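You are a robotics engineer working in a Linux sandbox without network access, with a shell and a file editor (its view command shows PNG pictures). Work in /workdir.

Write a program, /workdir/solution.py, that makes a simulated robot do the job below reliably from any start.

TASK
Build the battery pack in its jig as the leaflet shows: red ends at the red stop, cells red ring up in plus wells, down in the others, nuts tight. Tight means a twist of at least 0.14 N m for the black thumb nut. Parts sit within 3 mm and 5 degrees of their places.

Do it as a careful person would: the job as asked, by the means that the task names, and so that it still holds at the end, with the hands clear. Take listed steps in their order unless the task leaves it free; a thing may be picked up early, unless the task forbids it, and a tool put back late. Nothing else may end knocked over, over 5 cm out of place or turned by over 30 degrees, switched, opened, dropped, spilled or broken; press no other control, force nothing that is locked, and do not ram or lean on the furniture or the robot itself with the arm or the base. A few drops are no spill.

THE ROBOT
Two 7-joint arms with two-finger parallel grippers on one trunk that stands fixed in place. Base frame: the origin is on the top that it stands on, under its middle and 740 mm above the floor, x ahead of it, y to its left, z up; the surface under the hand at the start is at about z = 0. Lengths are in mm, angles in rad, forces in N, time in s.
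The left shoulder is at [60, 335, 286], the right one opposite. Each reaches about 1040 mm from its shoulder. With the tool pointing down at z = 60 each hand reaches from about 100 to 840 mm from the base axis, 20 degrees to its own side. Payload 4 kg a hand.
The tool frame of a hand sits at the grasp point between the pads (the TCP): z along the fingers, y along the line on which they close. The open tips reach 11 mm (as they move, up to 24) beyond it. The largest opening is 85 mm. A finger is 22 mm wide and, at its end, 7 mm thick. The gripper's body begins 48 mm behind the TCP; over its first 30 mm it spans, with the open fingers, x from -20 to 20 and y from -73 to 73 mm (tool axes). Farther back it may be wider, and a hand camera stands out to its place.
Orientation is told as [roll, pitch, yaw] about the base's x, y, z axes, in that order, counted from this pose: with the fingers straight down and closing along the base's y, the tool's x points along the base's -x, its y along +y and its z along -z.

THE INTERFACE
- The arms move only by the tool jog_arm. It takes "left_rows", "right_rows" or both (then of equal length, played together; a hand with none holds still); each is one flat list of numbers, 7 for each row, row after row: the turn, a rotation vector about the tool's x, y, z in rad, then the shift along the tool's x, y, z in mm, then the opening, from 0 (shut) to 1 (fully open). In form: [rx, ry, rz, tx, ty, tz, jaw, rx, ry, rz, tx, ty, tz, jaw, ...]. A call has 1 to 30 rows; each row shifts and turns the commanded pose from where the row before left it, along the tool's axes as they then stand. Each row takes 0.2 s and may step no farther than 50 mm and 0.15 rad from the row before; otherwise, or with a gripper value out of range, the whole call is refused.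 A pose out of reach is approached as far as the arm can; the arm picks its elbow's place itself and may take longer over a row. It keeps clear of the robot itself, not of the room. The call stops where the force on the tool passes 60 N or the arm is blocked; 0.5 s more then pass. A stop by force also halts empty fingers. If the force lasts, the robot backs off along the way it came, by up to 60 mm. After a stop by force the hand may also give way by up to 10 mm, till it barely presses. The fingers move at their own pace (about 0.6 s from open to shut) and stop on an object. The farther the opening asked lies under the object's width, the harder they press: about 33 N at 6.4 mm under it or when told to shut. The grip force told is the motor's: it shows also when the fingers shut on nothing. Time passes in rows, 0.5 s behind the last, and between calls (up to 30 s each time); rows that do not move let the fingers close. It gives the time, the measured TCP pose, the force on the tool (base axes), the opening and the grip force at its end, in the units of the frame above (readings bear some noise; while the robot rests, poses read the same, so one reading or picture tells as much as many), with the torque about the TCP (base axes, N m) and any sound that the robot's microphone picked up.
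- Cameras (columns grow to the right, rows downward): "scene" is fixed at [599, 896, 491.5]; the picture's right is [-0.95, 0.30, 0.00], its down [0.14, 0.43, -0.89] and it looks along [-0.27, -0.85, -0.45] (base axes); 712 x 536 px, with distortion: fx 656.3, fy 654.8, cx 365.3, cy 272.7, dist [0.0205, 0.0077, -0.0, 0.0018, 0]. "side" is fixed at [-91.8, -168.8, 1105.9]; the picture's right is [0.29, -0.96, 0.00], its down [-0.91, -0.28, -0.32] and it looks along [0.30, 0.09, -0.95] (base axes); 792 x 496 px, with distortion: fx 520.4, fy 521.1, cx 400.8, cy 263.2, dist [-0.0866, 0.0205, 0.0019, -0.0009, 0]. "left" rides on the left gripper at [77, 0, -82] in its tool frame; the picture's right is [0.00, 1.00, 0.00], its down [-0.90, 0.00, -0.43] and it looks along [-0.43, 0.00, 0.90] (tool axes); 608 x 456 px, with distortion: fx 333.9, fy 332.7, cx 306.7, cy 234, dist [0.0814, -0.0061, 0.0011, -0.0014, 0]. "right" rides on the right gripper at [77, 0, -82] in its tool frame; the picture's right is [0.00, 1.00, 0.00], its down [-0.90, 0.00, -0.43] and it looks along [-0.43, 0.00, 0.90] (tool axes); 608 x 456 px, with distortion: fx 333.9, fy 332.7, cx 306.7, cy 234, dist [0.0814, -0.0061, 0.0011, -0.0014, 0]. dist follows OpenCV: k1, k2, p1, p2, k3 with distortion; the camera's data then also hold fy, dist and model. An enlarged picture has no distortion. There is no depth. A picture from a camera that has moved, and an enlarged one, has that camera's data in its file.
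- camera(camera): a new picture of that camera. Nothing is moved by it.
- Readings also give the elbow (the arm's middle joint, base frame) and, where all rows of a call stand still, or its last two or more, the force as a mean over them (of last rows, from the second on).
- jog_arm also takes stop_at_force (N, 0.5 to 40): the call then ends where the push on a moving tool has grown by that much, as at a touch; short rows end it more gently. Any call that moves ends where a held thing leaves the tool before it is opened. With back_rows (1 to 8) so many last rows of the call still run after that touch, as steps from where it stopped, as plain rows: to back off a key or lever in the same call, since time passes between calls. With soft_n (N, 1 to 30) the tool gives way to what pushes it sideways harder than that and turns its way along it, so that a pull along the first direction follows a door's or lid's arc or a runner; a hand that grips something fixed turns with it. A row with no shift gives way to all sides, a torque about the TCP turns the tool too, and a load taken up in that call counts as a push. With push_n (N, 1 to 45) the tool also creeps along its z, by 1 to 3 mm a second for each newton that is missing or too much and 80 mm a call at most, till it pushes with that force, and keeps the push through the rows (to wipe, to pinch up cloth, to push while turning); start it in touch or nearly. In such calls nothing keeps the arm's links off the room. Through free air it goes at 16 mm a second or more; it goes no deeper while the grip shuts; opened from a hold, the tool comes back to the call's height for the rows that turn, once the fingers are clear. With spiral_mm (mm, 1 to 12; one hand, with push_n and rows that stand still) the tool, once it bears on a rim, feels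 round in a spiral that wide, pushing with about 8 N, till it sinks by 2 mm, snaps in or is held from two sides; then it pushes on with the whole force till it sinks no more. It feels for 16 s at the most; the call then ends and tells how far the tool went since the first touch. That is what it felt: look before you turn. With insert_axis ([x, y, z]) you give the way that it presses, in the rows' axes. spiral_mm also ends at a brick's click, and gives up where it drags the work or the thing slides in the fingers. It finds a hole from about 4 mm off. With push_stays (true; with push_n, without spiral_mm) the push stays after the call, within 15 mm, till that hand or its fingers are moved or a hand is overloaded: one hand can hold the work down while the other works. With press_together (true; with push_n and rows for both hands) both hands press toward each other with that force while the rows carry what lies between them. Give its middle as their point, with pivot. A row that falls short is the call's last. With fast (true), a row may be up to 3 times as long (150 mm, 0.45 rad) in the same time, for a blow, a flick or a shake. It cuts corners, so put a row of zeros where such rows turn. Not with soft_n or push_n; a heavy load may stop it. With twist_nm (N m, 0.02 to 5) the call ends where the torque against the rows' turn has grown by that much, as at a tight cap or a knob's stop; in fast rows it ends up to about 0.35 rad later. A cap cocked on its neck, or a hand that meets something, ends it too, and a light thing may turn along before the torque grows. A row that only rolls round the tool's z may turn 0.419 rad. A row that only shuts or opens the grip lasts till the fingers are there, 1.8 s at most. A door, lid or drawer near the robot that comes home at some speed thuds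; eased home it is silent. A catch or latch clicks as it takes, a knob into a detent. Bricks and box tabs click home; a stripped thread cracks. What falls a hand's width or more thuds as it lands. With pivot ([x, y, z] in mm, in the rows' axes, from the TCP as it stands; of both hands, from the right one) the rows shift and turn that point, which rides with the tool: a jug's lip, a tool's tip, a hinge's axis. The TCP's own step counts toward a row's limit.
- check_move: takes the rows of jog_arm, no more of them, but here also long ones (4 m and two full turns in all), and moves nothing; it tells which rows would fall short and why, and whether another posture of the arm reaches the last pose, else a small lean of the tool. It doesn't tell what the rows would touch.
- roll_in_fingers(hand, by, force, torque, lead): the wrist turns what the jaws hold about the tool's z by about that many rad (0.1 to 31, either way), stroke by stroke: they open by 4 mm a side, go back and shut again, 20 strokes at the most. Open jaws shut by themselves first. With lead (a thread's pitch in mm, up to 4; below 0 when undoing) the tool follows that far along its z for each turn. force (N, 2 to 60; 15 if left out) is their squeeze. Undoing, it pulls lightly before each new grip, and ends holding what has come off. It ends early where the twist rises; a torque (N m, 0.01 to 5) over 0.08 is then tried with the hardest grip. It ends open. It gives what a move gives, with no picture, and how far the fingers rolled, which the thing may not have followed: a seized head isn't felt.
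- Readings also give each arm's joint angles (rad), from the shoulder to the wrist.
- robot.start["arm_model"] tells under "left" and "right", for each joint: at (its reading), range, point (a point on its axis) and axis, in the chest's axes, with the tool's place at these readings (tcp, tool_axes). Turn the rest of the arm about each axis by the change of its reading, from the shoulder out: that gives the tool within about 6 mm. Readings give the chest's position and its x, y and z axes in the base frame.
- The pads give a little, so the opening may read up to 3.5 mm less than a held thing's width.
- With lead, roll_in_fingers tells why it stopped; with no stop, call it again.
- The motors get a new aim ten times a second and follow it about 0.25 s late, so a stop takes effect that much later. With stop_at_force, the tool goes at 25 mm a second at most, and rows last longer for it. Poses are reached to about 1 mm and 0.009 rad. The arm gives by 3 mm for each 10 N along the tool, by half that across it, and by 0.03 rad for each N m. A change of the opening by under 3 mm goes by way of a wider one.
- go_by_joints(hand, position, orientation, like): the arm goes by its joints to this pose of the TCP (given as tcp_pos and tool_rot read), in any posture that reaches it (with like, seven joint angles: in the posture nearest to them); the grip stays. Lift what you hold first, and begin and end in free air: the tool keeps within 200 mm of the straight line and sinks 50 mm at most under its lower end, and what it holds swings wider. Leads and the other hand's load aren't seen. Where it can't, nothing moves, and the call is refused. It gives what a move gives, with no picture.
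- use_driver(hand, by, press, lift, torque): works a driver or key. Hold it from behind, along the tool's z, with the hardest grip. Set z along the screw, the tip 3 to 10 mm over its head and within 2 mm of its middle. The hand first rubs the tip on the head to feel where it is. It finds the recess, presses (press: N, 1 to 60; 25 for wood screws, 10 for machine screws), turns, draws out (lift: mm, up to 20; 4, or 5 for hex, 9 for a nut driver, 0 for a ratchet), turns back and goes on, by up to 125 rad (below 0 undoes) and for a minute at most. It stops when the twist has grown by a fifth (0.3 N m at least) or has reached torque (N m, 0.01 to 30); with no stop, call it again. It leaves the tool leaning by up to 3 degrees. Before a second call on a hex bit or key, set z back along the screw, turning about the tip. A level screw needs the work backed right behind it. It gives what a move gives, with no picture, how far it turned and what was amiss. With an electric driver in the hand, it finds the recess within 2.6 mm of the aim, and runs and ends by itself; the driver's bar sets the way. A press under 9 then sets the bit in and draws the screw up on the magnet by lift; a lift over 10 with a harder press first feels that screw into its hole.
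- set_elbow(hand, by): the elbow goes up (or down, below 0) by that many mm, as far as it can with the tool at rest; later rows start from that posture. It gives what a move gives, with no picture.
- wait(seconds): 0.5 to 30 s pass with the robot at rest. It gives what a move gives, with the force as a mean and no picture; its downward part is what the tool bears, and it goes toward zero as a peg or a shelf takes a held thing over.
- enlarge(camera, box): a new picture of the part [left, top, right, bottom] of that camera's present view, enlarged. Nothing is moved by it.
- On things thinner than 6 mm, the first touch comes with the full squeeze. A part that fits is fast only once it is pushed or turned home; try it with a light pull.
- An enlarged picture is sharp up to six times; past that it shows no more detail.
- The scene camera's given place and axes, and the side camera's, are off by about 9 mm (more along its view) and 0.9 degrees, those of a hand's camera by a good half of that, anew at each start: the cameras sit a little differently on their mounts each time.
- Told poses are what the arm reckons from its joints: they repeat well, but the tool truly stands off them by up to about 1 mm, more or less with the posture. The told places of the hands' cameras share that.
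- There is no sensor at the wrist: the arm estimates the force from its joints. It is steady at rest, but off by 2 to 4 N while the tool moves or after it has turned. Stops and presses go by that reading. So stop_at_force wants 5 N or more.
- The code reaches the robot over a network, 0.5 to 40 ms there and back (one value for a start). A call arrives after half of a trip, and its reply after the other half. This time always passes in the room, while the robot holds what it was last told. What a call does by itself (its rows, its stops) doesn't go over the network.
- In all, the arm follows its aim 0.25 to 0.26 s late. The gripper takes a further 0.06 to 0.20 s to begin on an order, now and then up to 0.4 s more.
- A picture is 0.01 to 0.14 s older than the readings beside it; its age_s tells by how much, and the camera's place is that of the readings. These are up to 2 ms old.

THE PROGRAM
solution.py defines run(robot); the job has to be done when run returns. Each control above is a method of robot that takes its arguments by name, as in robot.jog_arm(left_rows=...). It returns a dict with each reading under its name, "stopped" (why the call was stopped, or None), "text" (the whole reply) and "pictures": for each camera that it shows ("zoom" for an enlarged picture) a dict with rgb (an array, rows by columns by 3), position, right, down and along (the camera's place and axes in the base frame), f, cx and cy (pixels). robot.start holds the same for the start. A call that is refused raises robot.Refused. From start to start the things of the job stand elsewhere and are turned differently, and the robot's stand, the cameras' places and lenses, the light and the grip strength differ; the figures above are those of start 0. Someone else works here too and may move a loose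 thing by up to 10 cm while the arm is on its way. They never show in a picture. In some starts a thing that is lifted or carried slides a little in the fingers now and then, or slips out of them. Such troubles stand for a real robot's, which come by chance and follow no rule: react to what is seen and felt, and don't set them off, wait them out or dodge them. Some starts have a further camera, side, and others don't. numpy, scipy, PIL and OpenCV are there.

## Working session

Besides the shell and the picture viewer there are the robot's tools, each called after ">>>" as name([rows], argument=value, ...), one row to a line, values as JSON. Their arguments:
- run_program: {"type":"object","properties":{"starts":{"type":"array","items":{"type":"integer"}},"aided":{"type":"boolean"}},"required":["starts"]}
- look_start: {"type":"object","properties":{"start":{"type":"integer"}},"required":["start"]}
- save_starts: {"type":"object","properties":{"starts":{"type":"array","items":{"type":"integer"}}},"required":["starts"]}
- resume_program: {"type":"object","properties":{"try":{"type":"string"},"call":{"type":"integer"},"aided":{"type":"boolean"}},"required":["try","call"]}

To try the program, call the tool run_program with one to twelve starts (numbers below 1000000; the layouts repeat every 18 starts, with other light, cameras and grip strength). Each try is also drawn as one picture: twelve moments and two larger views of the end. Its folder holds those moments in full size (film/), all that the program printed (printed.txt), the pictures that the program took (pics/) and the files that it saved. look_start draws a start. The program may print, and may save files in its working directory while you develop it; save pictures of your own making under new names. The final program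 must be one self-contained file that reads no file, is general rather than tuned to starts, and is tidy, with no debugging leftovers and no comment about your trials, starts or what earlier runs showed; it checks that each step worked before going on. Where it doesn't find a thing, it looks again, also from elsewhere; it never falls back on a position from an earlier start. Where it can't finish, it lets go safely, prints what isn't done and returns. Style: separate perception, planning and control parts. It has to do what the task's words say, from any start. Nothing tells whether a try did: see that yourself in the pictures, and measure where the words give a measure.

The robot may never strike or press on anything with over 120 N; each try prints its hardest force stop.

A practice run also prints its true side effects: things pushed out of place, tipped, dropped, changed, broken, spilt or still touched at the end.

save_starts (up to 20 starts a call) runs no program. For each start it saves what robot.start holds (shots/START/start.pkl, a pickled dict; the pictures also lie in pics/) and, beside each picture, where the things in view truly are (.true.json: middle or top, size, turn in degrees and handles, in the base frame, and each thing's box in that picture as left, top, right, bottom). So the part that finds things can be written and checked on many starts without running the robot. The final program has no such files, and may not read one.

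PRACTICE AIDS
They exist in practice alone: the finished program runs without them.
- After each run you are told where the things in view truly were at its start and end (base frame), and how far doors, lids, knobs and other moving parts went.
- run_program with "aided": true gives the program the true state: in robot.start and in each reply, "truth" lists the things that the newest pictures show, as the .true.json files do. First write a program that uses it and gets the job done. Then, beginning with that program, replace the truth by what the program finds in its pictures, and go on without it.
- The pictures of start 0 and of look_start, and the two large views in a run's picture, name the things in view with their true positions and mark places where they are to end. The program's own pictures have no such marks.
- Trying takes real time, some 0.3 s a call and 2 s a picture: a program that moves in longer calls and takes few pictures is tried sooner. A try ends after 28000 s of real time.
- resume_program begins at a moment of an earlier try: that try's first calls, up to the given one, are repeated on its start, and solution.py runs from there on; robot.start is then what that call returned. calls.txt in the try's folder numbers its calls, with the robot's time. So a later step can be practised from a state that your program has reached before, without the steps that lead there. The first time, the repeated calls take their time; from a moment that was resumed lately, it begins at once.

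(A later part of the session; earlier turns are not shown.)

View /workdir/tmp/a.png

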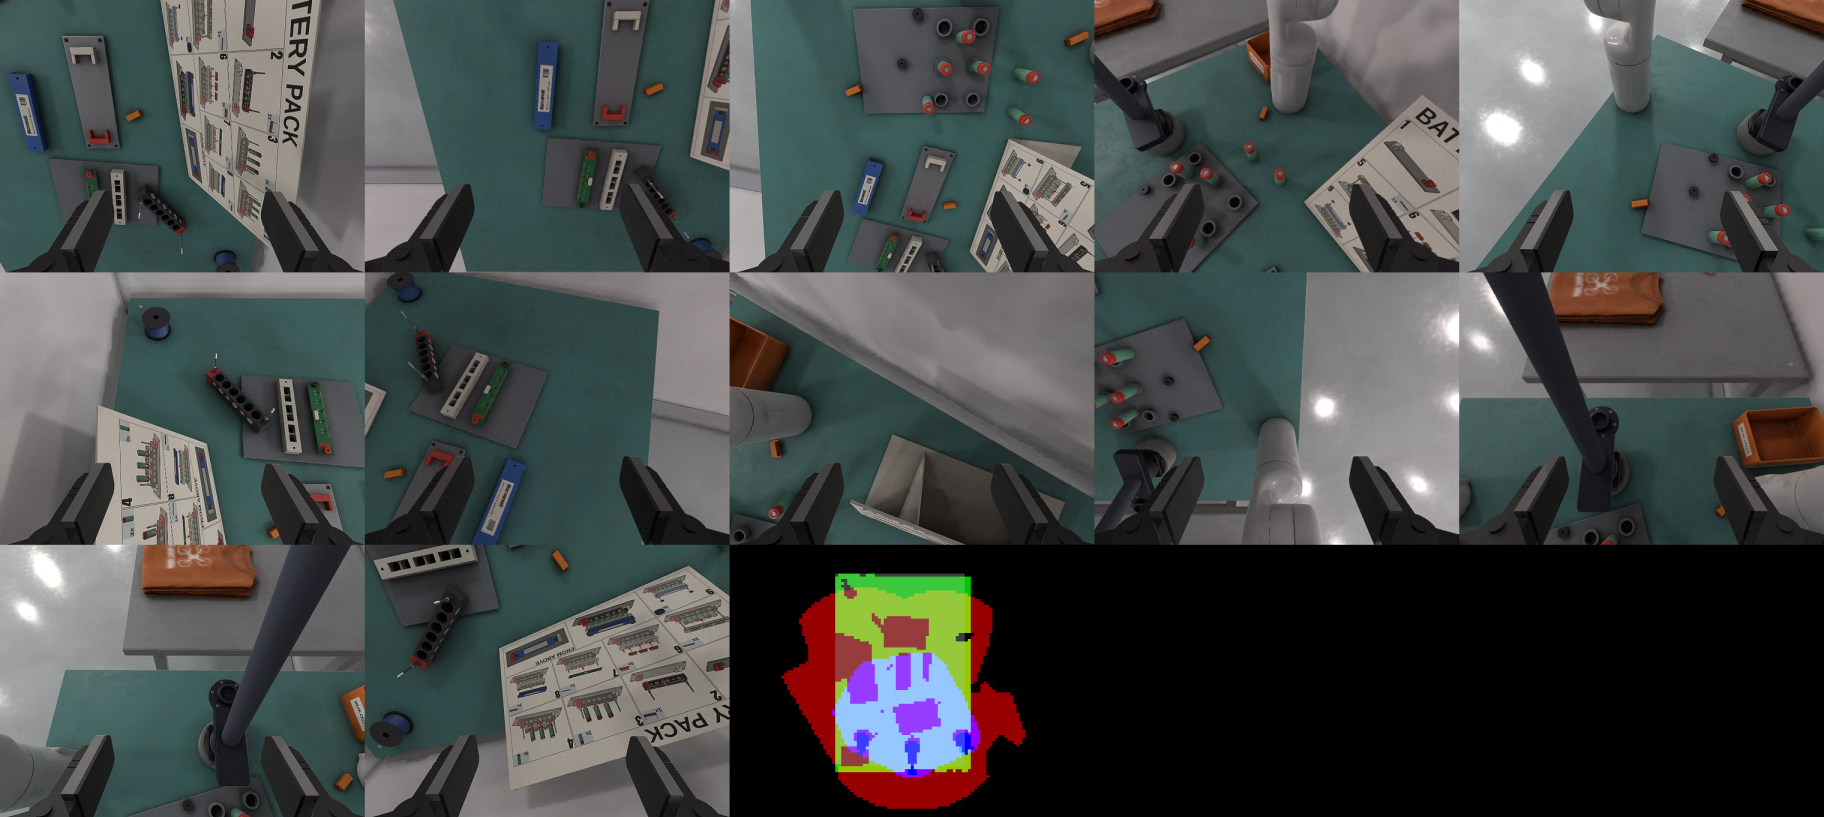

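>>> run_program(starts=[0,1,2,3,4,7,8,9,10,11,12,13])

```text
start 0: the program ran to its end; ended at 100 s after 58 calls; force stops 0; side effects: none; picture: runs/012_start0/film.png
truly, at the start (base frame, mm): cell case middle [502.0, -379.0, 58.0], turned -161.0 degrees; white cell frame middle [473.0, -58.0, 9.0], turned 77.0 degrees; green balance board middle [291.0, -301.0, 23.0], turned 78.0 degrees; blue pack cover middle [148.0, -220.0, 14.0], turned 174.0 degrees; red-ringed cell middle [415.0, 370.0, 41.0], turned -109.0 degrees; red-ringed cell middle [415.0, 289.0, 41.0], turned 49.0 degrees; red-ringed cell middle [395.0, 200.0, 41.0], turned -90.0 degrees; red-ringed cell middle [570.0, 433.0, 35.0], turned -140.0 degrees; red-ringed cell middle [489.0, 116.0, 35.0], turned 41.0 degrees; red-ringed cell middle [494.0, 190.0, 41.0], turned 39.0 degrees; orange cell link middle [205.0, 372.0, 10.0], turned 6.0 degrees; orange cell link middle [329.0, 411.0, 7.0], turned -28.0 degrees; orange cell link middle [459.0, 414.0, 7.0], turned -158.0 degrees; black thumb nut middle [140.0, 175.0, 6.0], turned -28.0 degrees; black thumb nut middle [192.0, 28.0, 6.0], turned 50.0 degrees; leaflet middle [665.0, -18.0, 133.0], turned -81.0 degrees
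truly, at the end (base frame, mm): cell case middle [502.0, -379.0, 58.0], turned -161.0 degrees; white cell frame middle [473.0, -58.0, 9.0], turned 77.0 degrees; green balance board middle [291.0, -301.0, 23.0], turned 78.0 degrees; blue pack cover middle [148.0, -220.0, 14.0], turned 174.0 degrees; red-ringed cell middle [415.0, 370.0, 41.0], turned -109.0 degrees; red-ringed cell middle [415.0, 289.0, 41.0], turned 49.0 degrees; red-ringed cell middle [395.0, 200.0, 41.0], turned -90.0 degrees; red-ringed cell middle [570.0, 433.0, 35.0], turned -140.0 degrees; red-ringed cell middle [489.0, 116.0, 35.0], turned 41.0 degrees; red-ringed cell middle [494.0, 190.0, 41.0], turned 39.0 degrees; orange cell link middle [205.0, 372.0, 10.0], turned 6.0 degrees; orange cell link middle [329.0, 411.0, 7.0], turned -28.0 degrees; orange cell link middle [459.0, 414.0, 7.0], turned -158.0 degrees; black thumb nut middle [140.0, 175.0, 6.0], turned -28.0 degrees; black thumb nut middle [192.0, 28.0, 6.0], turned 50.0 degrees

start 1: the program ran to its end; ended at 74 s after 52 calls; force stops 0; side effects: none; picture: runs/012_start1/film.png
truly, at the start (base frame, mm): cell case middle [161.0, -180.0, 58.0], turned 162.0 degrees; white cell frame middle [404.0, 121.0, 17.0], turned -178.0 degrees; green balance board middle [305.0, -207.0, 23.0], turned 89.0 degrees; blue pack cover middle [197.0, -6.0, 10.0], turned -26.0 degrees; red-ringed cell middle [304.0, 532.0, 35.0], turned 45.0 degrees; red-ringed cell middle [380.0, 432.0, 41.0], turned -168.0 degrees; red-ringed cell middle [370.0, 236.0, 16.0], turned 13.0 degrees; red-ringed cell middle [472.0, 533.0, 11.0], turned 0.0 degrees; red-ringed cell middle [426.0, 425.0, 41.0], turned -101.0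 degrees; red-ringed cell middle [450.0, 352.0, 41.0], turned 149.0 degrees; orange cell link middle [534.0, 232.0, 7.0], turned -71.0 degrees; orange cell link middle [244.0, 269.0, 12.0], turned -83.0 degrees; orange cell link middle [191.0, 107.0, 7.0], turned 36.0 degrees; black thumb nut middle [147.0, 356.0, 6.0], turned -30.0 degrees; cell holder middle [366.0, 379.0, 11.0], turned -89.0 degrees; pack parts holder middle [339.0, -207.0, 9.0], turned -91.0 degrees
truly, at the end (base frame, mm): cell case middle [161.0, -180.0, 58.0], turned 162.0 degrees; white cell frame middle [404.0, 121.0, 17.0], turned -178.0 degrees; green balance board middle [305.0, -207.0, 23.0], turned 89.0 degrees; blue pack cover middle [197.0, -6.0, 10.0], turned -26.0 degrees; red-ringed cell middle [304.0, 532.0, 35.0], turned 45.0 degrees; red-ringed cell middle [380.0, 432.0, 41.0], turned -168.0 degrees; red-ringed cell middle [370.0, 236.0, 16.0], turned 13.0 degrees; red-ringed cell middle [472.0, 533.0, 11.0], turned 0.0 degrees; red-ringed cell middle [426.0, 425.0, 41.0], turned -101.0 degrees; red-ringed cell middle [450.0, 352.0, 41.0], turned 149.0 degrees; orange cell link middle [534.0, 232.0, 7.0], turned -71.0 degrees; orange cell link middle [244.0, 269.0, 12.0], turned -83.0 degrees; orange cell link middle [191.0, 107.0, 7.0], turned 36.0 degrees; black thumb nut middle [147.0, 356.0, 6.0], turned -30.0 degrees; orange stock bin middle [680.0, 670.0, 35.0], turned -86.0 degrees; cell holder middle [366.0, 379.0, 11.0], turned -89.0 degrees

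start 2: the program ran to its end; ended at 85 s after 54 calls; force stops 0; side effects: none; picture: runs/012_start2/film.png
truly, at the start (base frame, mm): cell case middle [475.0, -125.0, 54.0], turned -146.0 degrees; white cell frame middle [456.0, -372.0, 15.0], turned -13.0 degrees; green balance board middle [319.0, -316.0, 23.0], turned 90.0 degrees; blue pack cover middle [206.0, -137.0, 13.0], turned 138.0 degrees; red-ringed cell middle [425.0, 342.0, 41.0], turned -74.0 degrees; red-ringed cell middle [316.0, 243.0, 41.0], turned -169.0 degrees; red-ringed cell middle [255.0, 18.0, 35.0], turned -175.0 degrees; red-ringed cell middle [474.0, 311.0, 41.0], turned -101.0 degrees; red-ringed cell middle [467.0, 265.0, 41.0], turned -89.0 degrees; red-ringed cell middle [468.0, 195.0, 41.0], turned -89.0 degrees; orange cell link middle [481.0, 433.0, 7.0], turned -107.0 degrees; orange cell link middle [495.0, 3.0, 7.0], turned 5.0 degrees; orange cell link middle [404.0, 161.0, 13.0], turned -35.0 degrees; black thumb nut middle [121.0, 255.0, 6.0], turned -92.0 degrees; black thumb nut middle [179.0, 251.0, 6.0], turned -71.0 degrees; leaflet middle [681.0, -67.0, 133.0], turned -91.0 degrees
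truly, at the end (base frame, mm): cell case middle [475.0, -125.0, 54.0], turned -146.0 degrees; white cell frame middle [456.0, -372.0, 15.0], turned -13.0 degrees; green balance board middle [319.0, -316.0, 23.0], turned 90.0 degrees; blue pack cover middle [206.0, -137.0, 13.0], turned 138.0 degrees; red-ringed cell middle [425.0, 342.0, 41.0], turned -74.0 degrees; red-ringed cell middle [316.0, 243.0, 41.0], turned -169.0 degrees; red-ringed cell middle [255.0, 18.0, 35.0], turned -175.0 degrees; red-ringed cell middle [474.0, 311.0, 41.0], turned -101.0 degrees; red-ringed cell middle [467.0, 265.0, 41.0], turned -89.0 degrees; red-ringed cell middle [468.0, 195.0, 41.0], turned -89.0 degrees; orange cell link middle [481.0, 433.0, 7.0], turned -107.0 degrees; orange cell link middle [495.0, 3.0, 7.0], turned 5.0 degrees; orange cell link middle [404.0, 161.0, 13.0], turned -35.0 degrees; black thumb nut middle [121.0, 255.0, 6.0], turned -92.0 degrees; black thumb nut middle [179.0, 251.0, 6.0], turned -71.0 degrees

start 3: the program ran to its end; ended at 104 s after 62 calls; force stops 0; side effects: none; picture: runs/012_start3/film.png
truly, at the start (base frame, mm): cell case middle [518.0, -243.0, 59.0], turned -145.0 degrees; white cell frame middle [431.0, -40.0, 13.0], turned 56.0 degrees; green balance board middle [325.0, -202.0, 23.0], turned 85.0 degrees; blue pack cover middle [183.0, -227.0, 15.0], turned -5.0 degrees; red-ringed cell middle [312.0, 434.0, 41.0], turned 177.0 degrees; red-ringed cell middle [446.0, 345.0, 41.0], turned -138.0 degrees; red-ringed cell middle [298.0, 250.0, 15.0], turned -141.0 degrees; red-ringed cell middle [493.0, 467.0, 41.0], turned -124.0 degrees; red-ringed cell middle [551.0, 349.0, 10.0],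 turned 91.0 degrees; red-ringed cell middle [462.0, 210.0, 35.0], turned -163.0 degrees; orange cell link middle [596.0, 459.0, 7.0], turned -120.0 degrees; orange cell link middle [128.0, 404.0, 7.0], turned 165.0 degrees; orange cell link middle [113.0, 127.0, 7.0], turned 135.0 degrees; black thumb nut middle [170.0, 333.0, 6.0], turned -32.0 degrees; black thumb nut middle [201.0, 218.0, 6.0], turned 14.0 degrees; pack parts holder middle [359.0, -205.0, 9.0], turned -95.0 degrees
truly, at the end (base frame, mm): cell case middle [518.0, -243.0, 59.0], turned -145.0 degrees; white cell frame middle [431.0, -40.0, 13.0], turned 56.0 degrees; green balance board middle [325.0, -202.0, 23.0], turned 85.0 degrees; blue pack cover middle [183.0, -227.0, 15.0], turned -5.0 degrees; red-ringed cell middle [312.0, 434.0, 41.0], turned 177.0 degrees; red-ringed cell middle [446.0, 345.0, 41.0], turned -138.0 degrees; red-ringed cell middle [298.0, 250.0, 15.0], turned -141.0 degrees; red-ringed cell middle [493.0, 467.0, 41.0], turned -124.0 degrees; red-ringed cell middle [551.0, 349.0, 10.0], turned 91.0 degrees; red-ringed cell middle [462.0, 210.0, 35.0], turned -163.0 degrees; orange cell link middle [596.0, 459.0, 7.0], turned -120.0 degrees; orange cell link middle [128.0, 404.0, 7.0], turned 165.0 degrees; orange cell link middle [113.0, 127.0, 7.0], turned 135.0 degrees; black thumb nut middle [170.0, 333.0, 6.0], turned -32.0 degrees; black thumb nut middle [201.0, 218.0, 6.0], turned 14.0 degrees; orange stock bin middle [680.0, 670.0, 35.0], turned -86.0 degrees

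start 4: the program ran to its end; ended at 89 s after 60 calls; force stops 0; side effects: none; picture: runs/012_start4/film.png
truly, at the start (base frame, mm): cell case middle [497.0, -141.0, 58.0], turned -20.0 degrees; white cell frame middle [485.0, 118.0, 9.0], turned -72.0 degrees; green balance board middle [285.0, -129.0, 23.0], turned 92.0 degrees; blue pack cover middle [101.0, 146.0, 10.0], turned -108.0 degrees; red-ringed cell middle [283.0, 524.0, 41.0], turned -112.0 degrees; red-ringed cell middle [309.0, 457.0, 41.0], turned 78.0 degrees; red-ringed cell middle [352.0, 433.0, 41.0], turned -157.0 degrees; red-ringed cell middle [459.0, 618.0, 11.0], turned 1.0 degrees; red-ringed cell middle [465.0, 470.0, 41.0], turned -90.0 degrees; red-ringed cell middle [436.0, 317.0, 11.0], turned -178.0 degrees; orange cell link middle [169.0, 361.0, 7.0], turned 170.0 degrees; orange cell link middle [598.0, 482.0, 7.0], turned 175.0 degrees; orange cell link middle [486.0, 263.0, 7.0], turned 98.0 degrees; black thumb nut middle [138.0, 545.0, 6.0], turned -27.0 degrees; black thumb nut middle [280.0, 302.0, 6.0], turned -148.0 degrees; cell holder middle [360.0, 470.0, 11.0], turned -90.0 degrees
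truly, at the end (base frame, mm): cell case middle [497.0, -141.0, 58.0], turned -20.0 degrees; white cell frame middle [485.0, 118.0, 9.0], turned -72.0 degrees; green balance board middle [285.0, -129.0, 23.0], turned 92.0 degrees; blue pack cover middle [101.0, 146.0, 10.0], turned -108.0 degrees; red-ringed cell middle [283.0, 524.0, 41.0], turned -112.0 degrees; red-ringed cell middle [309.0, 457.0, 41.0], turned 78.0 degrees; red-ringed cell middle [352.0, 433.0, 41.0], turned -157.0 degrees; red-ringed cell middle [459.0, 618.0, 11.0], turned 1.0 degrees; red-ringed cell middle [465.0, 470.0, 41.0], turned -90.0 degrees; red-ringed cell middle [436.0, 317.0, 11.0], turned -178.0 degrees; orange cell link middle [169.0, 361.0, 7.0], turned 170.0 degrees; orange cell link middle [598.0, 482.0, 7.0], turned 175.0 degrees; orange cell link middle [486.0, 263.0, 7.0], turned 98.0 degrees; black thumb nut middle [138.0, 545.0, 6.0], turned -27.0 degrees; black thumb nut middle [280.0, 302.0, 6.0], turned -148.0 degrees; blue wire reel middle [710.0, -370.0, 25.0], turned -90.0 degrees

start 7: the program ran to its end; ended at 94 s after 56 calls; force stops 0; side effects: none; picture: runs/012_start7/film.png
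truly, at the start (base frame, mm): cell case middle [493.0, -315.0, 60.0], turned -93.0 degrees; white cell frame middle [421.0, -311.0, 15.0], turned -93.0 degrees; green balance board middle [349.0, -308.0, 23.0], turned 87.0 degrees; blue pack cover middle [220.0, -221.0, 15.0], turned -176.0 degrees; red-ringed cell middle [410.0, 384.0, 41.0], turned -152.0 degrees; red-ringed cell middle [385.0, 283.0, 41.0], turned -99.0 degrees; red-ringed cell middle [425.0, 229.0, 41.0], turned 66.0 degrees; red-ringed cell middle [620.0, 254.0, 35.0], turned -79.0 degrees; red-ringed cell middle [454.0, 273.0, 41.0], turned -99.0 degrees; red-ringed cell middle [575.0, 234.0, 35.0], turned -104.0 degrees; orange cell link middle [244.0, 263.0, 13.0], turned -149.0 degrees; orange cell link middle [371.0, 15.0, 15.0], turned -63.0 degrees; orange cell link middle [64.0, 140.0, 7.0], turned 85.0 degrees; black thumb nut middle [309.0, 339.0, 12.0], turned -90.0 degrees; black thumb nut middle [214.0, 62.0, 6.0], turned -48.0 degrees; cell holder middle [350.0, 289.0, 11.0], turned -99.0 degrees
truly, at the end (base frame, mm): cell case middle [493.0, -315.0, 60.0], turned -93.0 degrees; white cell frame middle [421.0, -311.0, 15.0], turned -93.0 degrees; green balance board middle [349.0, -308.0, 23.0], turned 87.0 degrees; blue pack cover middle [220.0, -221.0, 15.0], turned -176.0 degrees; red-ringed cell middle [410.0, 384.0, 41.0], turned -152.0 degrees; red-ringed cell middle [385.0, 283.0, 41.0], turned -99.0 degrees; red-ringed cell middle [425.0, 229.0, 41.0], turned 66.0 degrees; red-ringed cell middle [620.0, 254.0, 35.0], turned -79.0 degrees; red-ringed cell middle [454.0, 273.0, 41.0], turned -99.0 degrees; red-ringed cell middle [575.0, 234.0, 35.0], turned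 -104.0 degrees; orange cell link middle [244.0, 263.0, 13.0], turned -149.0 degrees; orange cell link middle [371.0, 15.0, 15.0], turned -63.0 degrees; orange cell link middle [64.0, 140.0, 7.0], turned 85.0 degrees; black thumb nut middle [309.0, 339.0, 12.0], turned -90.0 degrees; black thumb nut middle [214.0, 62.0, 6.0], turned -48.0 degrees

start 8: the program ran to its end; ended at 86 s after 58 calls; force stops 0; side effects: none; picture: runs/012_start8/film.png
truly, at the start (base frame, mm): cell case middle [430.0, -331.0, 60.0], turned 13.0 degrees; white cell frame middle [100.0, -79.0, 9.0], turned 89.0 degrees; green balance board middle [293.0, -249.0, 23.0], turned 90.0 degrees; blue pack cover middle [219.0, -249.0, 16.0], turned -90.0 degrees; red-ringed cell middle [321.0, 377.0, 41.0], turned 103.0 degrees; red-ringed cell middle [308.0, 322.0, 41.0], turned -165.0 degrees; red-ringed cell middle [300.0, 254.0, 41.0], turned -118.0 degrees; red-ringed cell middle [408.0, 478.0, 35.0], turned 96.0 degrees; red-ringed cell middle [446.0, 343.0, 41.0], turned -88.0 degrees; red-ringed cell middle [451.0, 260.0, 41.0], turned -98.0 degrees; orange cell link middle [225.0, 193.0, 11.0], turned 73.0 degrees; orange cell link middle [416.0, 85.0, 7.0], turned -130.0 degrees; orange cell link middle [209.0, 57.0, 7.0], turned 89.0 degrees; black thumb nut middle [120.0, 382.0, 6.0], turned 167.0 degrees; black thumb nut middle [225.0, 251.0, 12.0], turned 164.0 degrees; leaflet middle [620.0, 77.0, 133.0], turned -84.0 degrees
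truly, at the end (base frame, mm): cell case middle [430.0, -331.0, 60.0], turned 13.0 degrees; white cell frame middle [100.0, -79.0, 9.0], turned 89.0 degrees; green balance board middle [293.0, -249.0, 23.0], turned 90.0 degrees; blue pack cover middle [219.0, -249.0, 16.0], turned -90.0 degrees; red-ringed cell middle [321.0, 377.0, 41.0], turned 103.0 degrees; red-ringed cell middle [308.0, 322.0, 41.0], turned -165.0 degrees; red-ringed cell middle [300.0, 254.0, 41.0], turned -118.0 degrees; red-ringed cell middle [408.0, 478.0, 35.0], turned 96.0 degrees; red-ringed cell middle [446.0, 343.0, 41.0], turned -88.0 degrees; red-ringed cell middle [451.0, 260.0, 41.0], turned -98.0 degrees; orange cell link middle [225.0, 193.0, 11.0], turned 73.0 degrees; orange cell link middle [416.0, 85.0, 7.0], turned -130.0 degrees; orange cell link middle [209.0, 57.0, 7.0], turned 89.0 degrees; black thumb nut middle [120.0, 382.0, 6.0], turned 167.0 degrees; black thumb nut middle [225.0, 251.0, 12.0], turned 164.0 degrees; blue wire reel middle [660.0, -520.0, 25.0], turned -90.0 degrees

start 9: the program ran to its end; ended at 116 s after 71 calls; force stops 0; side effects: none; picture: runs/012_start9/film.png
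truly, at the start (base frame, mm): cell case middle [422.0, -176.0, 60.0], turned 121.0 degrees; white cell frame middle [442.0, 130.0, 14.0], turned -55.0 degrees; green balance board middle [292.0, -93.0, 23.0], turned 84.0 degrees; blue pack cover middle [150.0, -128.0, 15.0], turned -32.0 degrees; red-ringed cell middle [323.0, 531.0, 41.0], turned -110.0 degrees; red-ringed cell middle [357.0, 466.0, 41.0], turned 169.0 degrees; red-ringed cell middle [364.0, 363.0, 14.0], turned 8.0 degrees; red-ringed cell middle [407.0, 546.0, 41.0], turned 146.0 degrees; red-ringed cell middle [439.0, 500.0, 41.0], turned 16.0 degrees; red-ringed cell middle [435.0, 265.0, 35.0], turned 121.0 degrees; orange cell link middle [423.0, 323.0, 7.0], turned -161.0 degrees; orange cell link middle [402.0, 403.0, 13.0], turned -3.0 degrees; orange cell link middle [225.0, 391.0, 7.0], turned 85.0 degrees; black thumb nut middle [282.0, 577.0, 12.0], turned 53.0 degrees; black thumb nut middle [152.0, 353.0, 6.0], turned 101.0 degrees; pack parts holder middle [326.0, -97.0, 9.0], turned -96.0 degrees
truly, at the end (base frame, mm): cell case middle [422.0, -176.0, 60.0], turned 121.0 degrees; white cell frame middle [442.0, 130.0, 14.0], turned -55.0 degrees; green balance board middle [292.0, -93.0, 23.0], turned 84.0 degrees; blue pack cover middle [150.0, -128.0, 15.0], turned -32.0 degrees; red-ringed cell middle [323.0, 531.0, 41.0], turned -110.0 degrees; red-ringed cell middle [357.0, 466.0, 41.0], turned 169.0 degrees; red-ringed cell middle [364.0, 363.0, 14.0], turned 8.0 degrees; red-ringed cell middle [407.0, 546.0, 41.0], turned 146.0 degrees; red-ringed cell middle [439.0, 500.0, 41.0], turned 16.0 degrees; red-ringed cell middle [435.0, 265.0, 35.0], turned 121.0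 degrees; orange cell link middle [423.0, 323.0, 7.0], turned -161.0 degrees; orange cell link middle [402.0, 403.0, 13.0], turned -3.0 degrees; orange cell link middle [225.0, 391.0, 7.0], turned 85.0 degrees; black thumb nut middle [282.0, 577.0, 12.0], turned 53.0 degrees; black thumb nut middle [152.0, 353.0, 6.0], turned 101.0 degrees; pack parts holder middle [326.0, -97.0, 9.0], turned -96.0 degrees

start 10: the program ran to its end; ended at 108 s after 67 calls; force stops 0; side effects: none; picture: runs/012_start10/film.png
truly, at the start (base frame, mm): cell case middle [158.0, -187.0, 59.0], turned 136.0 degrees; white cell frame middle [360.0, -224.0, 15.0], turned -93.0 degrees; green balance board middle [288.0, -220.0, 23.0], turned 87.0 degrees; blue pack cover middle [221.0, 64.0, 10.0], turned 115.0 degrees; red-ringed cell middle [384.0, 543.0, 10.0], turned 0.0 degrees; red-ringed cell middle [409.0, 366.0, 41.0], turned 44.0 degrees; red-ringed cell middle [381.0, 249.0, 35.0], turned 100.0 degrees; red-ringed cell middle [476.0, 431.0, 41.0], turned -63.0 degrees; red-ringed cell middle [506.0, 373.0, 41.0], turned 59.0 degrees; red-ringed cell middle [527.0, 133.0, 35.0], turned -166.0 degrees; orange cell link middle [464.0, 242.0, 7.0], turned -24.0 degrees; orange cell link middle [363.0, 112.0, 15.0], turned -13.0 degrees; orange cell link middle [482.0, 154.0, 7.0], turned -115.0 degrees; black thumb nut middle [209.0, 238.0, 6.0], turned -12.0 degrees; black thumb nut middle [439.0, 142.0, 6.0], turned -127.0 degrees; cell holder middle [377.0, 395.0, 11.0], turned -90.0 degrees
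truly, at the end (base frame, mm): cell case middle [158.0, -187.0, 59.0], turned 136.0 degrees; white cell frame middle [360.0, -224.0, 15.0], turned -93.0 degrees; green balance board middle [288.0, -220.0, 23.0], turned 87.0 degrees; blue pack cover middle [221.0, 64.0, 10.0], turned 115.0 degrees; red-ringed cell middle [384.0, 543.0, 10.0], turned 0.0 degrees; red-ringed cell middle [409.0, 366.0, 41.0], turned 44.0 degrees; red-ringed cell middle [381.0, 249.0, 35.0], turned 100.0 degrees; red-ringed cell middle [476.0, 431.0, 41.0], turned -63.0 degrees; red-ringed cell middle [506.0, 373.0, 41.0], turned 59.0 degrees; red-ringed cell middle [527.0, 133.0, 35.0], turned -166.0 degrees; orange cell link middle [464.0, 242.0, 7.0], turned -24.0 degrees; orange cell link middle [363.0, 112.0, 15.0], turned -13.0 degrees; orange cell link middle [482.0, 154.0, 7.0], turned -115.0 degrees; black thumb nut middle [209.0, 238.0, 6.0], turned -12.0 degrees; black thumb nut middle [439.0, 142.0, 6.0], turned -127.0 degrees; pack parts holder middle [322.0, -222.0, 9.0], turned -93.0 degrees

start 11: the program ran to its end; ended at 96 s after 57 calls; force stops 0; side effects: none; picture: runs/012_start11/film.png
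truly, at the start (base frame, mm): cell case middle [331.0, -581.0, 60.0], turned -70.0 degrees; white cell frame middle [301.0, -306.0, 16.0], turned 178.0 degrees; green balance board middle [195.0, -630.0, 23.0], turned 110.0 degrees; blue pack cover middle [167.0, -723.0, 16.0], turned 109.0 degrees; red-ringed cell middle [304.0, 133.0, 35.0], turned -28.0 degrees; red-ringed cell middle [351.0, -4.0, 41.0], turned -68.0 degrees; red-ringed cell middle [360.0, -116.0, 41.0], turned 25.0 degrees; red-ringed cell middle [546.0, 99.0, 35.0], turned -102.0 degrees; red-ringed cell middle [526.0, -93.0, 35.0], turned -139.0 degrees; red-ringed cell middle [476.0, -180.0, 35.0], turned -50.0 degrees; orange cell link middle [69.0, -221.0, 7.0], turned 75.0 degrees; orange cell link middle [228.0, -202.0, 7.0], turned 43.0 degrees; orange cell link middle [156.0, -281.0, 7.0], turned -149.0 degrees; black thumb nut middle [277.0, -5.0, 12.0], turned -117.0 degrees; black thumb nut middle [278.0, -251.0, 6.0], turned 120.0 degrees; pack parts holder middle [227.0, -618.0, 9.0], turned -70.0 degrees
truly, at the end (base frame, mm): cell case middle [331.0, -581.0, 60.0], turned -70.0 degrees; white cell frame middle [301.0, -306.0, 16.0], turned 178.0 degrees; green balance board middle [195.0, -630.0, 23.0], turned 110.0 degrees; blue pack cover middle [167.0, -723.0, 16.0], turned 109.0 degrees; red-ringed cell middle [304.0, 133.0, 35.0], turned -28.0 degrees; red-ringed cell middle [351.0, -4.0, 41.0], turned -68.0 degrees; red-ringed cell middle [360.0, -116.0, 41.0], turned 25.0 degrees; red-ringed cell middle [546.0, 99.0, 35.0], turned -102.0 degrees; red-ringed cell middle [526.0, -93.0, 35.0], turned -139.0 degrees; red-ringed cell middle [476.0, -180.0, 35.0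], turned -50.0 degrees; orange cell link middle [69.0, -221.0, 7.0], turned 75.0 degrees; orange cell link middle [228.0, -202.0, 7.0], turned 43.0 degrees; orange cell link middle [156.0, -281.0, 7.0], turned -149.0 degrees; black thumb nut middle [277.0, -5.0, 12.0], turned -117.0 degrees; black thumb nut middle [278.0, -251.0, 6.0], turned 120.0 degrees; leaflet middle [674.0, -258.0, 133.0], turned -92.0 degrees

start 12: the program ran to its end; ended at 90 s after 59 calls; force stops 0; side effects: none; picture: runs/012_start12/film.png
truly, at the start (base frame, mm): cell case middle [457.0, -379.0, 60.0], turned -103.0 degrees; white cell frame middle [353.0, -346.0, 15.0], turned -78.0 degrees; green balance board middle [282.0, -361.0, 23.0], turned 102.0 degrees; blue pack cover middle [195.0, -110.0, 10.0], turned 67.0 degrees; red-ringed cell middle [415.0, 295.0, 41.0], turned 180.0 degrees; red-ringed cell middle [418.0, 172.0, 41.0], turned -9.0 degrees; red-ringed cell middle [424.0, 99.0, 41.0], turned -132.0 degrees; red-ringed cell middle [328.0, 383.0, 35.0], turned 88.0 degrees; red-ringed cell middle [473.0, 224.0, 41.0], turned 19.0 degrees; red-ringed cell middle [548.0, 78.0, 11.0], turned 84.0 degrees; orange cell link middle [363.0, -1.0, 15.0], turned 76.0 degrees; orange cell link middle [469.0, 28.0, 7.0], turned -10.0 degrees; orange cell link middle [445.0, -86.0, 7.0], turned 148.0 degrees; black thumb nut middle [147.0, 281.0, 6.0], turned 92.0 degrees; black thumb nut middle [166.0, 56.0, 6.0], turned -157.0 degrees; leaflet middle [628.0, -194.0, 133.0], turned -88.0 degrees
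truly, at the end (base frame, mm): cell case middle [457.0, -379.0, 60.0], turned -103.0 degrees; white cell frame middle [353.0, -346.0, 15.0], turned -78.0 degrees; green balance board middle [282.0, -361.0, 23.0], turned 102.0 degrees; blue pack cover middle [195.0, -110.0, 10.0], turned 67.0 degrees; red-ringed cell middle [415.0, 295.0, 41.0], turned 180.0 degrees; red-ringed cell middle [418.0, 172.0, 41.0], turned -9.0 degrees; red-ringed cell middle [424.0, 99.0, 41.0], turned -132.0 degrees; red-ringed cell middle [328.0, 383.0, 35.0], turned 88.0 degrees; red-ringed cell middle [473.0, 224.0, 41.0], turned 19.0 degrees; red-ringed cell middle [548.0, 78.0, 11.0], turned 84.0 degrees; orange cell link middle [363.0, -1.0, 15.0], turned 76.0 degrees; orange cell link middle [469.0, 28.0, 7.0], turned -10.0 degrees; orange cell link middle [445.0, -86.0, 7.0], turned 148.0 degrees; black thumb nut middle [147.0, 281.0, 6.0], turned 92.0 degrees; black thumb nut middle [166.0, 56.0, 6.0], turned -157.0 degrees; cell holder middle [368.0, 202.0, 11.0], turned -94.0 degrees

start 13: the program ran to its end; ended at 88 s after 61 calls; force stops 0; side effects: none; picture: runs/012_start13/film.png
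truly, at the start (base frame, mm): cell case middle [291.0, -203.0, 60.0], turned -94.0 degrees; white cell frame middle [172.0, 107.0, 9.0], turned 91.0 degrees; green balance board middle [220.0, -169.0, 23.0], turned 91.0 degrees; blue pack cover middle [87.0, -192.0, 15.0], turned 160.0 degrees; red-ringed cell middle [338.0, 516.0, 41.0], turned -149.0 degrees; red-ringed cell middle [273.0, 434.0, 41.0], turned -94.0 degrees; red-ringed cell middle [314.0, 362.0, 41.0], turned 28.0 degrees; red-ringed cell middle [399.0, 524.0, 41.0], turned -47.0 degrees; red-ringed cell middle [391.0, 451.0, 41.0], turned -123.0 degrees; red-ringed cell middle [414.0, 148.0, 35.0], turned 156.0 degrees; orange cell link middle [520.0, 500.0, 7.0], turned -76.0 degrees; orange cell link middle [278.0, 488.0, 13.0], turned -9.0 degrees; orange cell link middle [305.0, 146.0, 15.0], turned 122.0 degrees; black thumb nut middle [179.0, 440.0, 12.0], turned 88.0 degrees; black thumb nut middle [139.0, 244.0, 6.0], turned 46.0 degrees; leaflet middle [581.0, 61.0, 133.0], turned -82.0 degrees
truly, at the end (base frame, mm): cell case middle [291.0, -203.0, 60.0], turned -94.0 degrees; white cell frame middle [172.0, 107.0, 9.0], turned 91.0 degrees; green balance board middle [220.0, -169.0, 23.0], turned 91.0 degrees; blue pack cover middle [87.0, -192.0, 15.0], turned 160.0 degrees; red-ringed cell middle [338.0, 516.0, 41.0], turned -149.0 degrees; red-ringed cell middle [273.0, 434.0, 41.0], turned -94.0 degrees; red-ringed cell middle [314.0, 362.0, 41.0], turned 28.0 degrees; red-ringed cell middle [399.0, 524.0, 41.0], turned -47.0 degrees; red-ringed cell middle [391.0, 451.0, 41.0], turned -123.0 degrees; red-ringed cell middle [414.0, 148.0, 35.0], turned 156.0 degrees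; orange cell link middle [520.0, 500.0, 7.0], turned -76.0 degrees; orange cell link middle [278.0, 488.0, 13.0], turned -9.0 degrees; orange cell link middle [305.0, 146.0, 15.0], turned 122.0 degrees; black thumb nut middle [179.0, 440.0, 12.0], turned 88.0 degrees; black thumb nut middle [139.0, 244.0, 6.0], turned 46.0 degrees
```

>>> run_program(starts=[14,15,16,17])

```text
start 14: the program ran to its end; ended at 76 s after 55 calls; force stops 0; side effects: none; picture: runs/013_start14/film.png
truly, at the start (base frame, mm): cell case middle [425.0, 119.0, 60.0], turned 124.0 degrees; white cell frame middle [153.0, 162.0, 9.0], turned 77.0 degrees; green balance board middle [345.0, -133.0, 23.0], turned 92.0 degrees; blue pack cover middle [194.0, -179.0, 14.0], turned -167.0 degrees; red-ringed cell middle [395.0, 540.0, 41.0], turned -90.0 degrees; red-ringed cell middle [362.0, 407.0, 41.0], turned 69.0 degrees; red-ringed cell middle [359.0, 316.0, 43.0], turned 137.0 degrees; red-ringed cell middle [468.0, 569.0, 41.0], turned -171.0 degrees; red-ringed cell middle [465.0, 470.0, 41.0], turned -90.0 degrees; red-ringed cell middle [429.0, 332.0, 35.0], turned 110.0 degrees; orange cell link middle [490.0, 342.0, 7.0], turned -146.0 degrees; orange cell link middle [477.0, 248.0, 7.0], turned 6.0 degrees; orange cell link middle [277.0, 385.0, 13.0], turned 121.0 degrees; black thumb nut middle [324.0, 505.0, 12.0], turned 109.0 degrees; black thumb nut middle [130.0, 462.0, 6.0], turned 33.0 degrees; cell holder middle [360.0, 470.0, 11.0], turned -90.0 degrees
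truly, at the end (base frame, mm): cell case middle [425.0, 119.0, 60.0], turned 124.0 degrees; white cell frame middle [153.0, 162.0, 9.0], turned 77.0 degrees; green balance board middle [345.0, -133.0, 23.0], turned 92.0 degrees; blue pack cover middle [194.0, -179.0, 14.0], turned -167.0 degrees; red-ringed cell middle [395.0, 540.0, 41.0], turned -90.0 degrees; red-ringed cell middle [362.0, 407.0, 41.0], turned 69.0 degrees; red-ringed cell middle [359.0, 316.0, 43.0], turned 137.0 degrees; red-ringed cell middle [468.0, 569.0, 41.0], turned -171.0 degrees; red-ringed cell middle [465.0, 470.0, 41.0], turned -90.0 degrees; red-ringed cell middle [429.0, 332.0, 35.0], turned 110.0 degrees; orange cell link middle [490.0, 342.0, 7.0], turned -146.0 degrees; orange cell link middle [477.0, 248.0, 7.0], turned 6.0 degrees; orange cell link middle [277.0, 385.0, 13.0], turned 121.0 degrees; black thumb nut middle [324.0, 505.0, 12.0], turned 109.0 degrees; black thumb nut middle [130.0, 462.0, 6.0], turned 33.0 degrees; orange stock bin middle [680.0, 770.0, 35.0], turned -86.0 degrees

start 15: the program ran to its end; ended at 102 s after 65 calls; force stops 0; side effects: none; picture: runs/013_start15/film.png
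truly, at the start (base frame, mm): cell case middle [425.0, -188.0, 60.0], turned -60.0 degrees; white cell frame middle [265.0, -16.0, 13.0], turned -38.0 degrees; green balance board middle [323.0, -237.0, 23.0], turned 98.0 degrees; blue pack cover middle [201.0, -258.0, 13.0], turned -99.0 degrees; red-ringed cell middle [468.0, 523.0, 35.0], turned 125.0 degrees; red-ringed cell middle [327.0, 324.0, 41.0], turned -150.0 degrees; red-ringed cell middle [413.0, 271.0, 41.0], turned 115.0 degrees; red-ringed cell middle [453.0, 471.0, 41.0], turned -27.0 degrees; red-ringed cell middle [547.0, 383.0, 10.0], turned -89.0 degrees; red-ringed cell middle [467.0, 199.0, 35.0], turned -164.0 degrees; orange cell link middle [419.0, 186.0, 7.0], turned 82.0 degrees; orange cell link middle [234.0, 279.0, 13.0], turned -86.0 degrees; orange cell link middle [213.0, 174.0, 7.0], turned -60.0 degrees; black thumb nut middle [102.0, 399.0, 6.0], turned 143.0 degrees; black thumb nut middle [132.0, 328.0, 6.0], turned 81.0 degrees; pack parts holder middle [357.0, -232.0, 9.0], turned -82.0 degrees
truly, at the end (base frame, mm): cell case middle [425.0, -188.0, 60.0], turned -60.0 degrees; white cell frame middle [265.0, -16.0, 13.0], turned -38.0 degrees; green balance board middle [323.0, -237.0, 23.0], turned 98.0 degrees; blue pack cover middle [201.0, -258.0, 13.0], turned -99.0 degrees; red-ringed cell middle [468.0, 523.0, 35.0], turned 125.0 degrees; red-ringed cell middle [327.0, 324.0, 41.0], turned -150.0 degrees; red-ringed cell middle [413.0, 271.0, 41.0], turned 115.0 degrees; red-ringed cell middle [453.0, 471.0, 41.0], turned -27.0 degrees; red-ringed cell middle [547.0, 383.0, 10.0], turned -89.0 degrees; red-ringed cell middle [467.0, 199.0, 35.0], turned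 -164.0 degrees; orange cell link middle [419.0, 186.0, 7.0], turned 82.0 degrees; orange cell link middle [234.0, 279.0, 13.0], turned -86.0 degrees; orange cell link middle [213.0, 174.0, 7.0], turned -60.0 degrees; black thumb nut middle [102.0, 399.0, 6.0], turned 143.0 degrees; black thumb nut middle [132.0, 328.0, 6.0], turned 81.0 degrees

start 16: the program ran to its end; ended at 108 s after 58 calls; force stops 0; side effects: none; picture: runs/013_start16/film.png
truly, at the start (base frame, mm): cell case middle [451.0, -237.0, 60.0], turned 63.0 degrees; white cell frame middle [341.0, 163.0, 17.0], turned -170.0 degrees; green balance board middle [315.0, -138.0, 23.0], turned 77.0 degrees; blue pack cover middle [196.0, -132.0, 16.0], turned 38.0 degrees; red-ringed cell middle [331.0, 607.0, 41.0], turned -140.0 degrees; red-ringed cell middle [326.0, 532.0, 41.0], turned 9.0 degrees; red-ringed cell middle [281.0, 488.0, 41.0], turned -59.0 degrees; red-ringed cell middle [535.0, 566.0, 11.0], turned 75.0 degrees; red-ringed cell middle [579.0, 423.0, 35.0], turned -44.0 degrees; red-ringed cell middle [280.0, 255.0, 35.0], turned -89.0 degrees; orange cell link middle [434.0, 446.0, 13.0], turned -18.0 degrees; orange cell link middle [486.0, 228.0, 7.0], turned -110.0 degrees; orange cell link middle [259.0, 34.0, 7.0], turned -172.0 degrees; black thumb nut middle [215.0, 655.0, 9.0], turned 83.0 degrees; black thumb nut middle [186.0, 517.0, 12.0], turned -7.0 degrees; pack parts holder middle [348.0, -145.0, 9.0], turned -103.0 degrees
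truly, at the end (base frame, mm): cell case middle [451.0, -237.0, 60.0], turned 63.0 degrees; white cell frame middle [341.0, 163.0, 17.0], turned -170.0 degrees; green balance board middle [315.0, -138.0, 23.0], turned 77.0 degrees; blue pack cover middle [196.0, -132.0, 16.0], turned 38.0 degrees; red-ringed cell middle [331.0, 607.0, 41.0], turned -140.0 degrees; red-ringed cell middle [326.0, 532.0, 41.0], turned 9.0 degrees; red-ringed cell middle [281.0, 488.0, 41.0], turned -59.0 degrees; red-ringed cell middle [535.0, 566.0, 11.0], turned 75.0 degrees; red-ringed cell middle [579.0, 423.0, 35.0], turned -44.0 degrees; red-ringed cell middle [280.0, 255.0, 35.0], turned -89.0 degrees; orange cell link middle [434.0, 446.0, 13.0], turned -18.0 degrees; orange cell link middle [486.0, 228.0, 7.0], turned -110.0 degrees; orange cell link middle [259.0, 34.0, 7.0], turned -172.0 degrees; black thumb nut middle [215.0, 655.0, 9.0], turned 83.0 degrees; black thumb nut middle [186.0, 517.0, 12.0], turned -7.0 degrees; leaflet middle [648.0, 166.0, 133.0], turned -85.0 degrees

start 17: the program ran to its end; ended at 91 s after 60 calls; force stops 0; side effects: none; picture: runs/013_start17/film.png
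truly, at the start (base frame, mm): cell case middle [489.0, -403.0, 54.0], turned 74.0 degrees; white cell frame middle [330.0, -717.0, 15.0], turned -149.0 degrees; green balance board middle [219.0, -608.0, 23.0], turned 81.0 degrees; blue pack cover middle [97.0, -571.0, 15.0], turned 120.0 degrees; red-ringed cell middle [440.0, 16.0, 41.0], turned 29.0 degrees; red-ringed cell middle [388.0, -6.0, 41.0], turned -168.0 degrees; red-ringed cell middle [483.0, -243.0, 35.0], turned -18.0 degrees; red-ringed cell middle [568.0, 59.0, 10.0], turned -95.0 degrees; red-ringed cell middle [488.0, -61.0, 41.0], turned 151.0 degrees; red-ringed cell middle [535.0, -260.0, 35.0], turned -113.0 degrees; orange cell link middle [299.0, -189.0, 7.0], turned -73.0 degrees; orange cell link middle [229.0, -185.0, 7.0], turned -63.0 degrees; orange cell link middle [210.0, -244.0, 7.0], turned 86.0 degrees; black thumb nut middle [255.0, 82.0, 12.0], turned 118.0 degrees; black thumb nut middle [101.0, -96.0, 6.0], turned 135.0 degrees; pack parts holder middle [253.0, -613.0, 9.0], turned -99.0 degrees
truly, at the end (base frame, mm): cell case middle [489.0, -403.0, 54.0], turned 74.0 degrees; white cell frame middle [330.0, -717.0, 15.0], turned -149.0 degrees; green balance board middle [219.0, -608.0, 23.0], turned 81.0 degrees; blue pack cover middle [97.0, -571.0, 15.0], turned 120.0 degrees; red-ringed cell middle [440.0, 16.0, 41.0], turned 29.0 degrees; red-ringed cell middle [388.0, -6.0, 41.0], turned -168.0 degrees; red-ringed cell middle [483.0, -243.0, 35.0], turned -18.0 degrees; red-ringed cell middle [568.0, 59.0, 10.0], turned -95.0 degrees; red-ringed cell middle [488.0, -61.0, 41.0], turned 151.0 degrees; red-ringed cell middle [535.0, -260.0, 35.0], turned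 -113.0 degrees; orange cell link middle [299.0, -189.0, 7.0], turned -73.0 degrees; orange cell link middle [229.0, -185.0, 7.0], turned -63.0 degrees; orange cell link middle [210.0, -244.0, 7.0], turned 86.0 degrees; black thumb nut middle [255.0, 82.0, 12.0], turned 118.0 degrees; black thumb nut middle [101.0, -96.0, 6.0], turned 135.0 degrees; pack parts holder middle [253.0, -613.0, 9.0], turned -99.0 degrees
```

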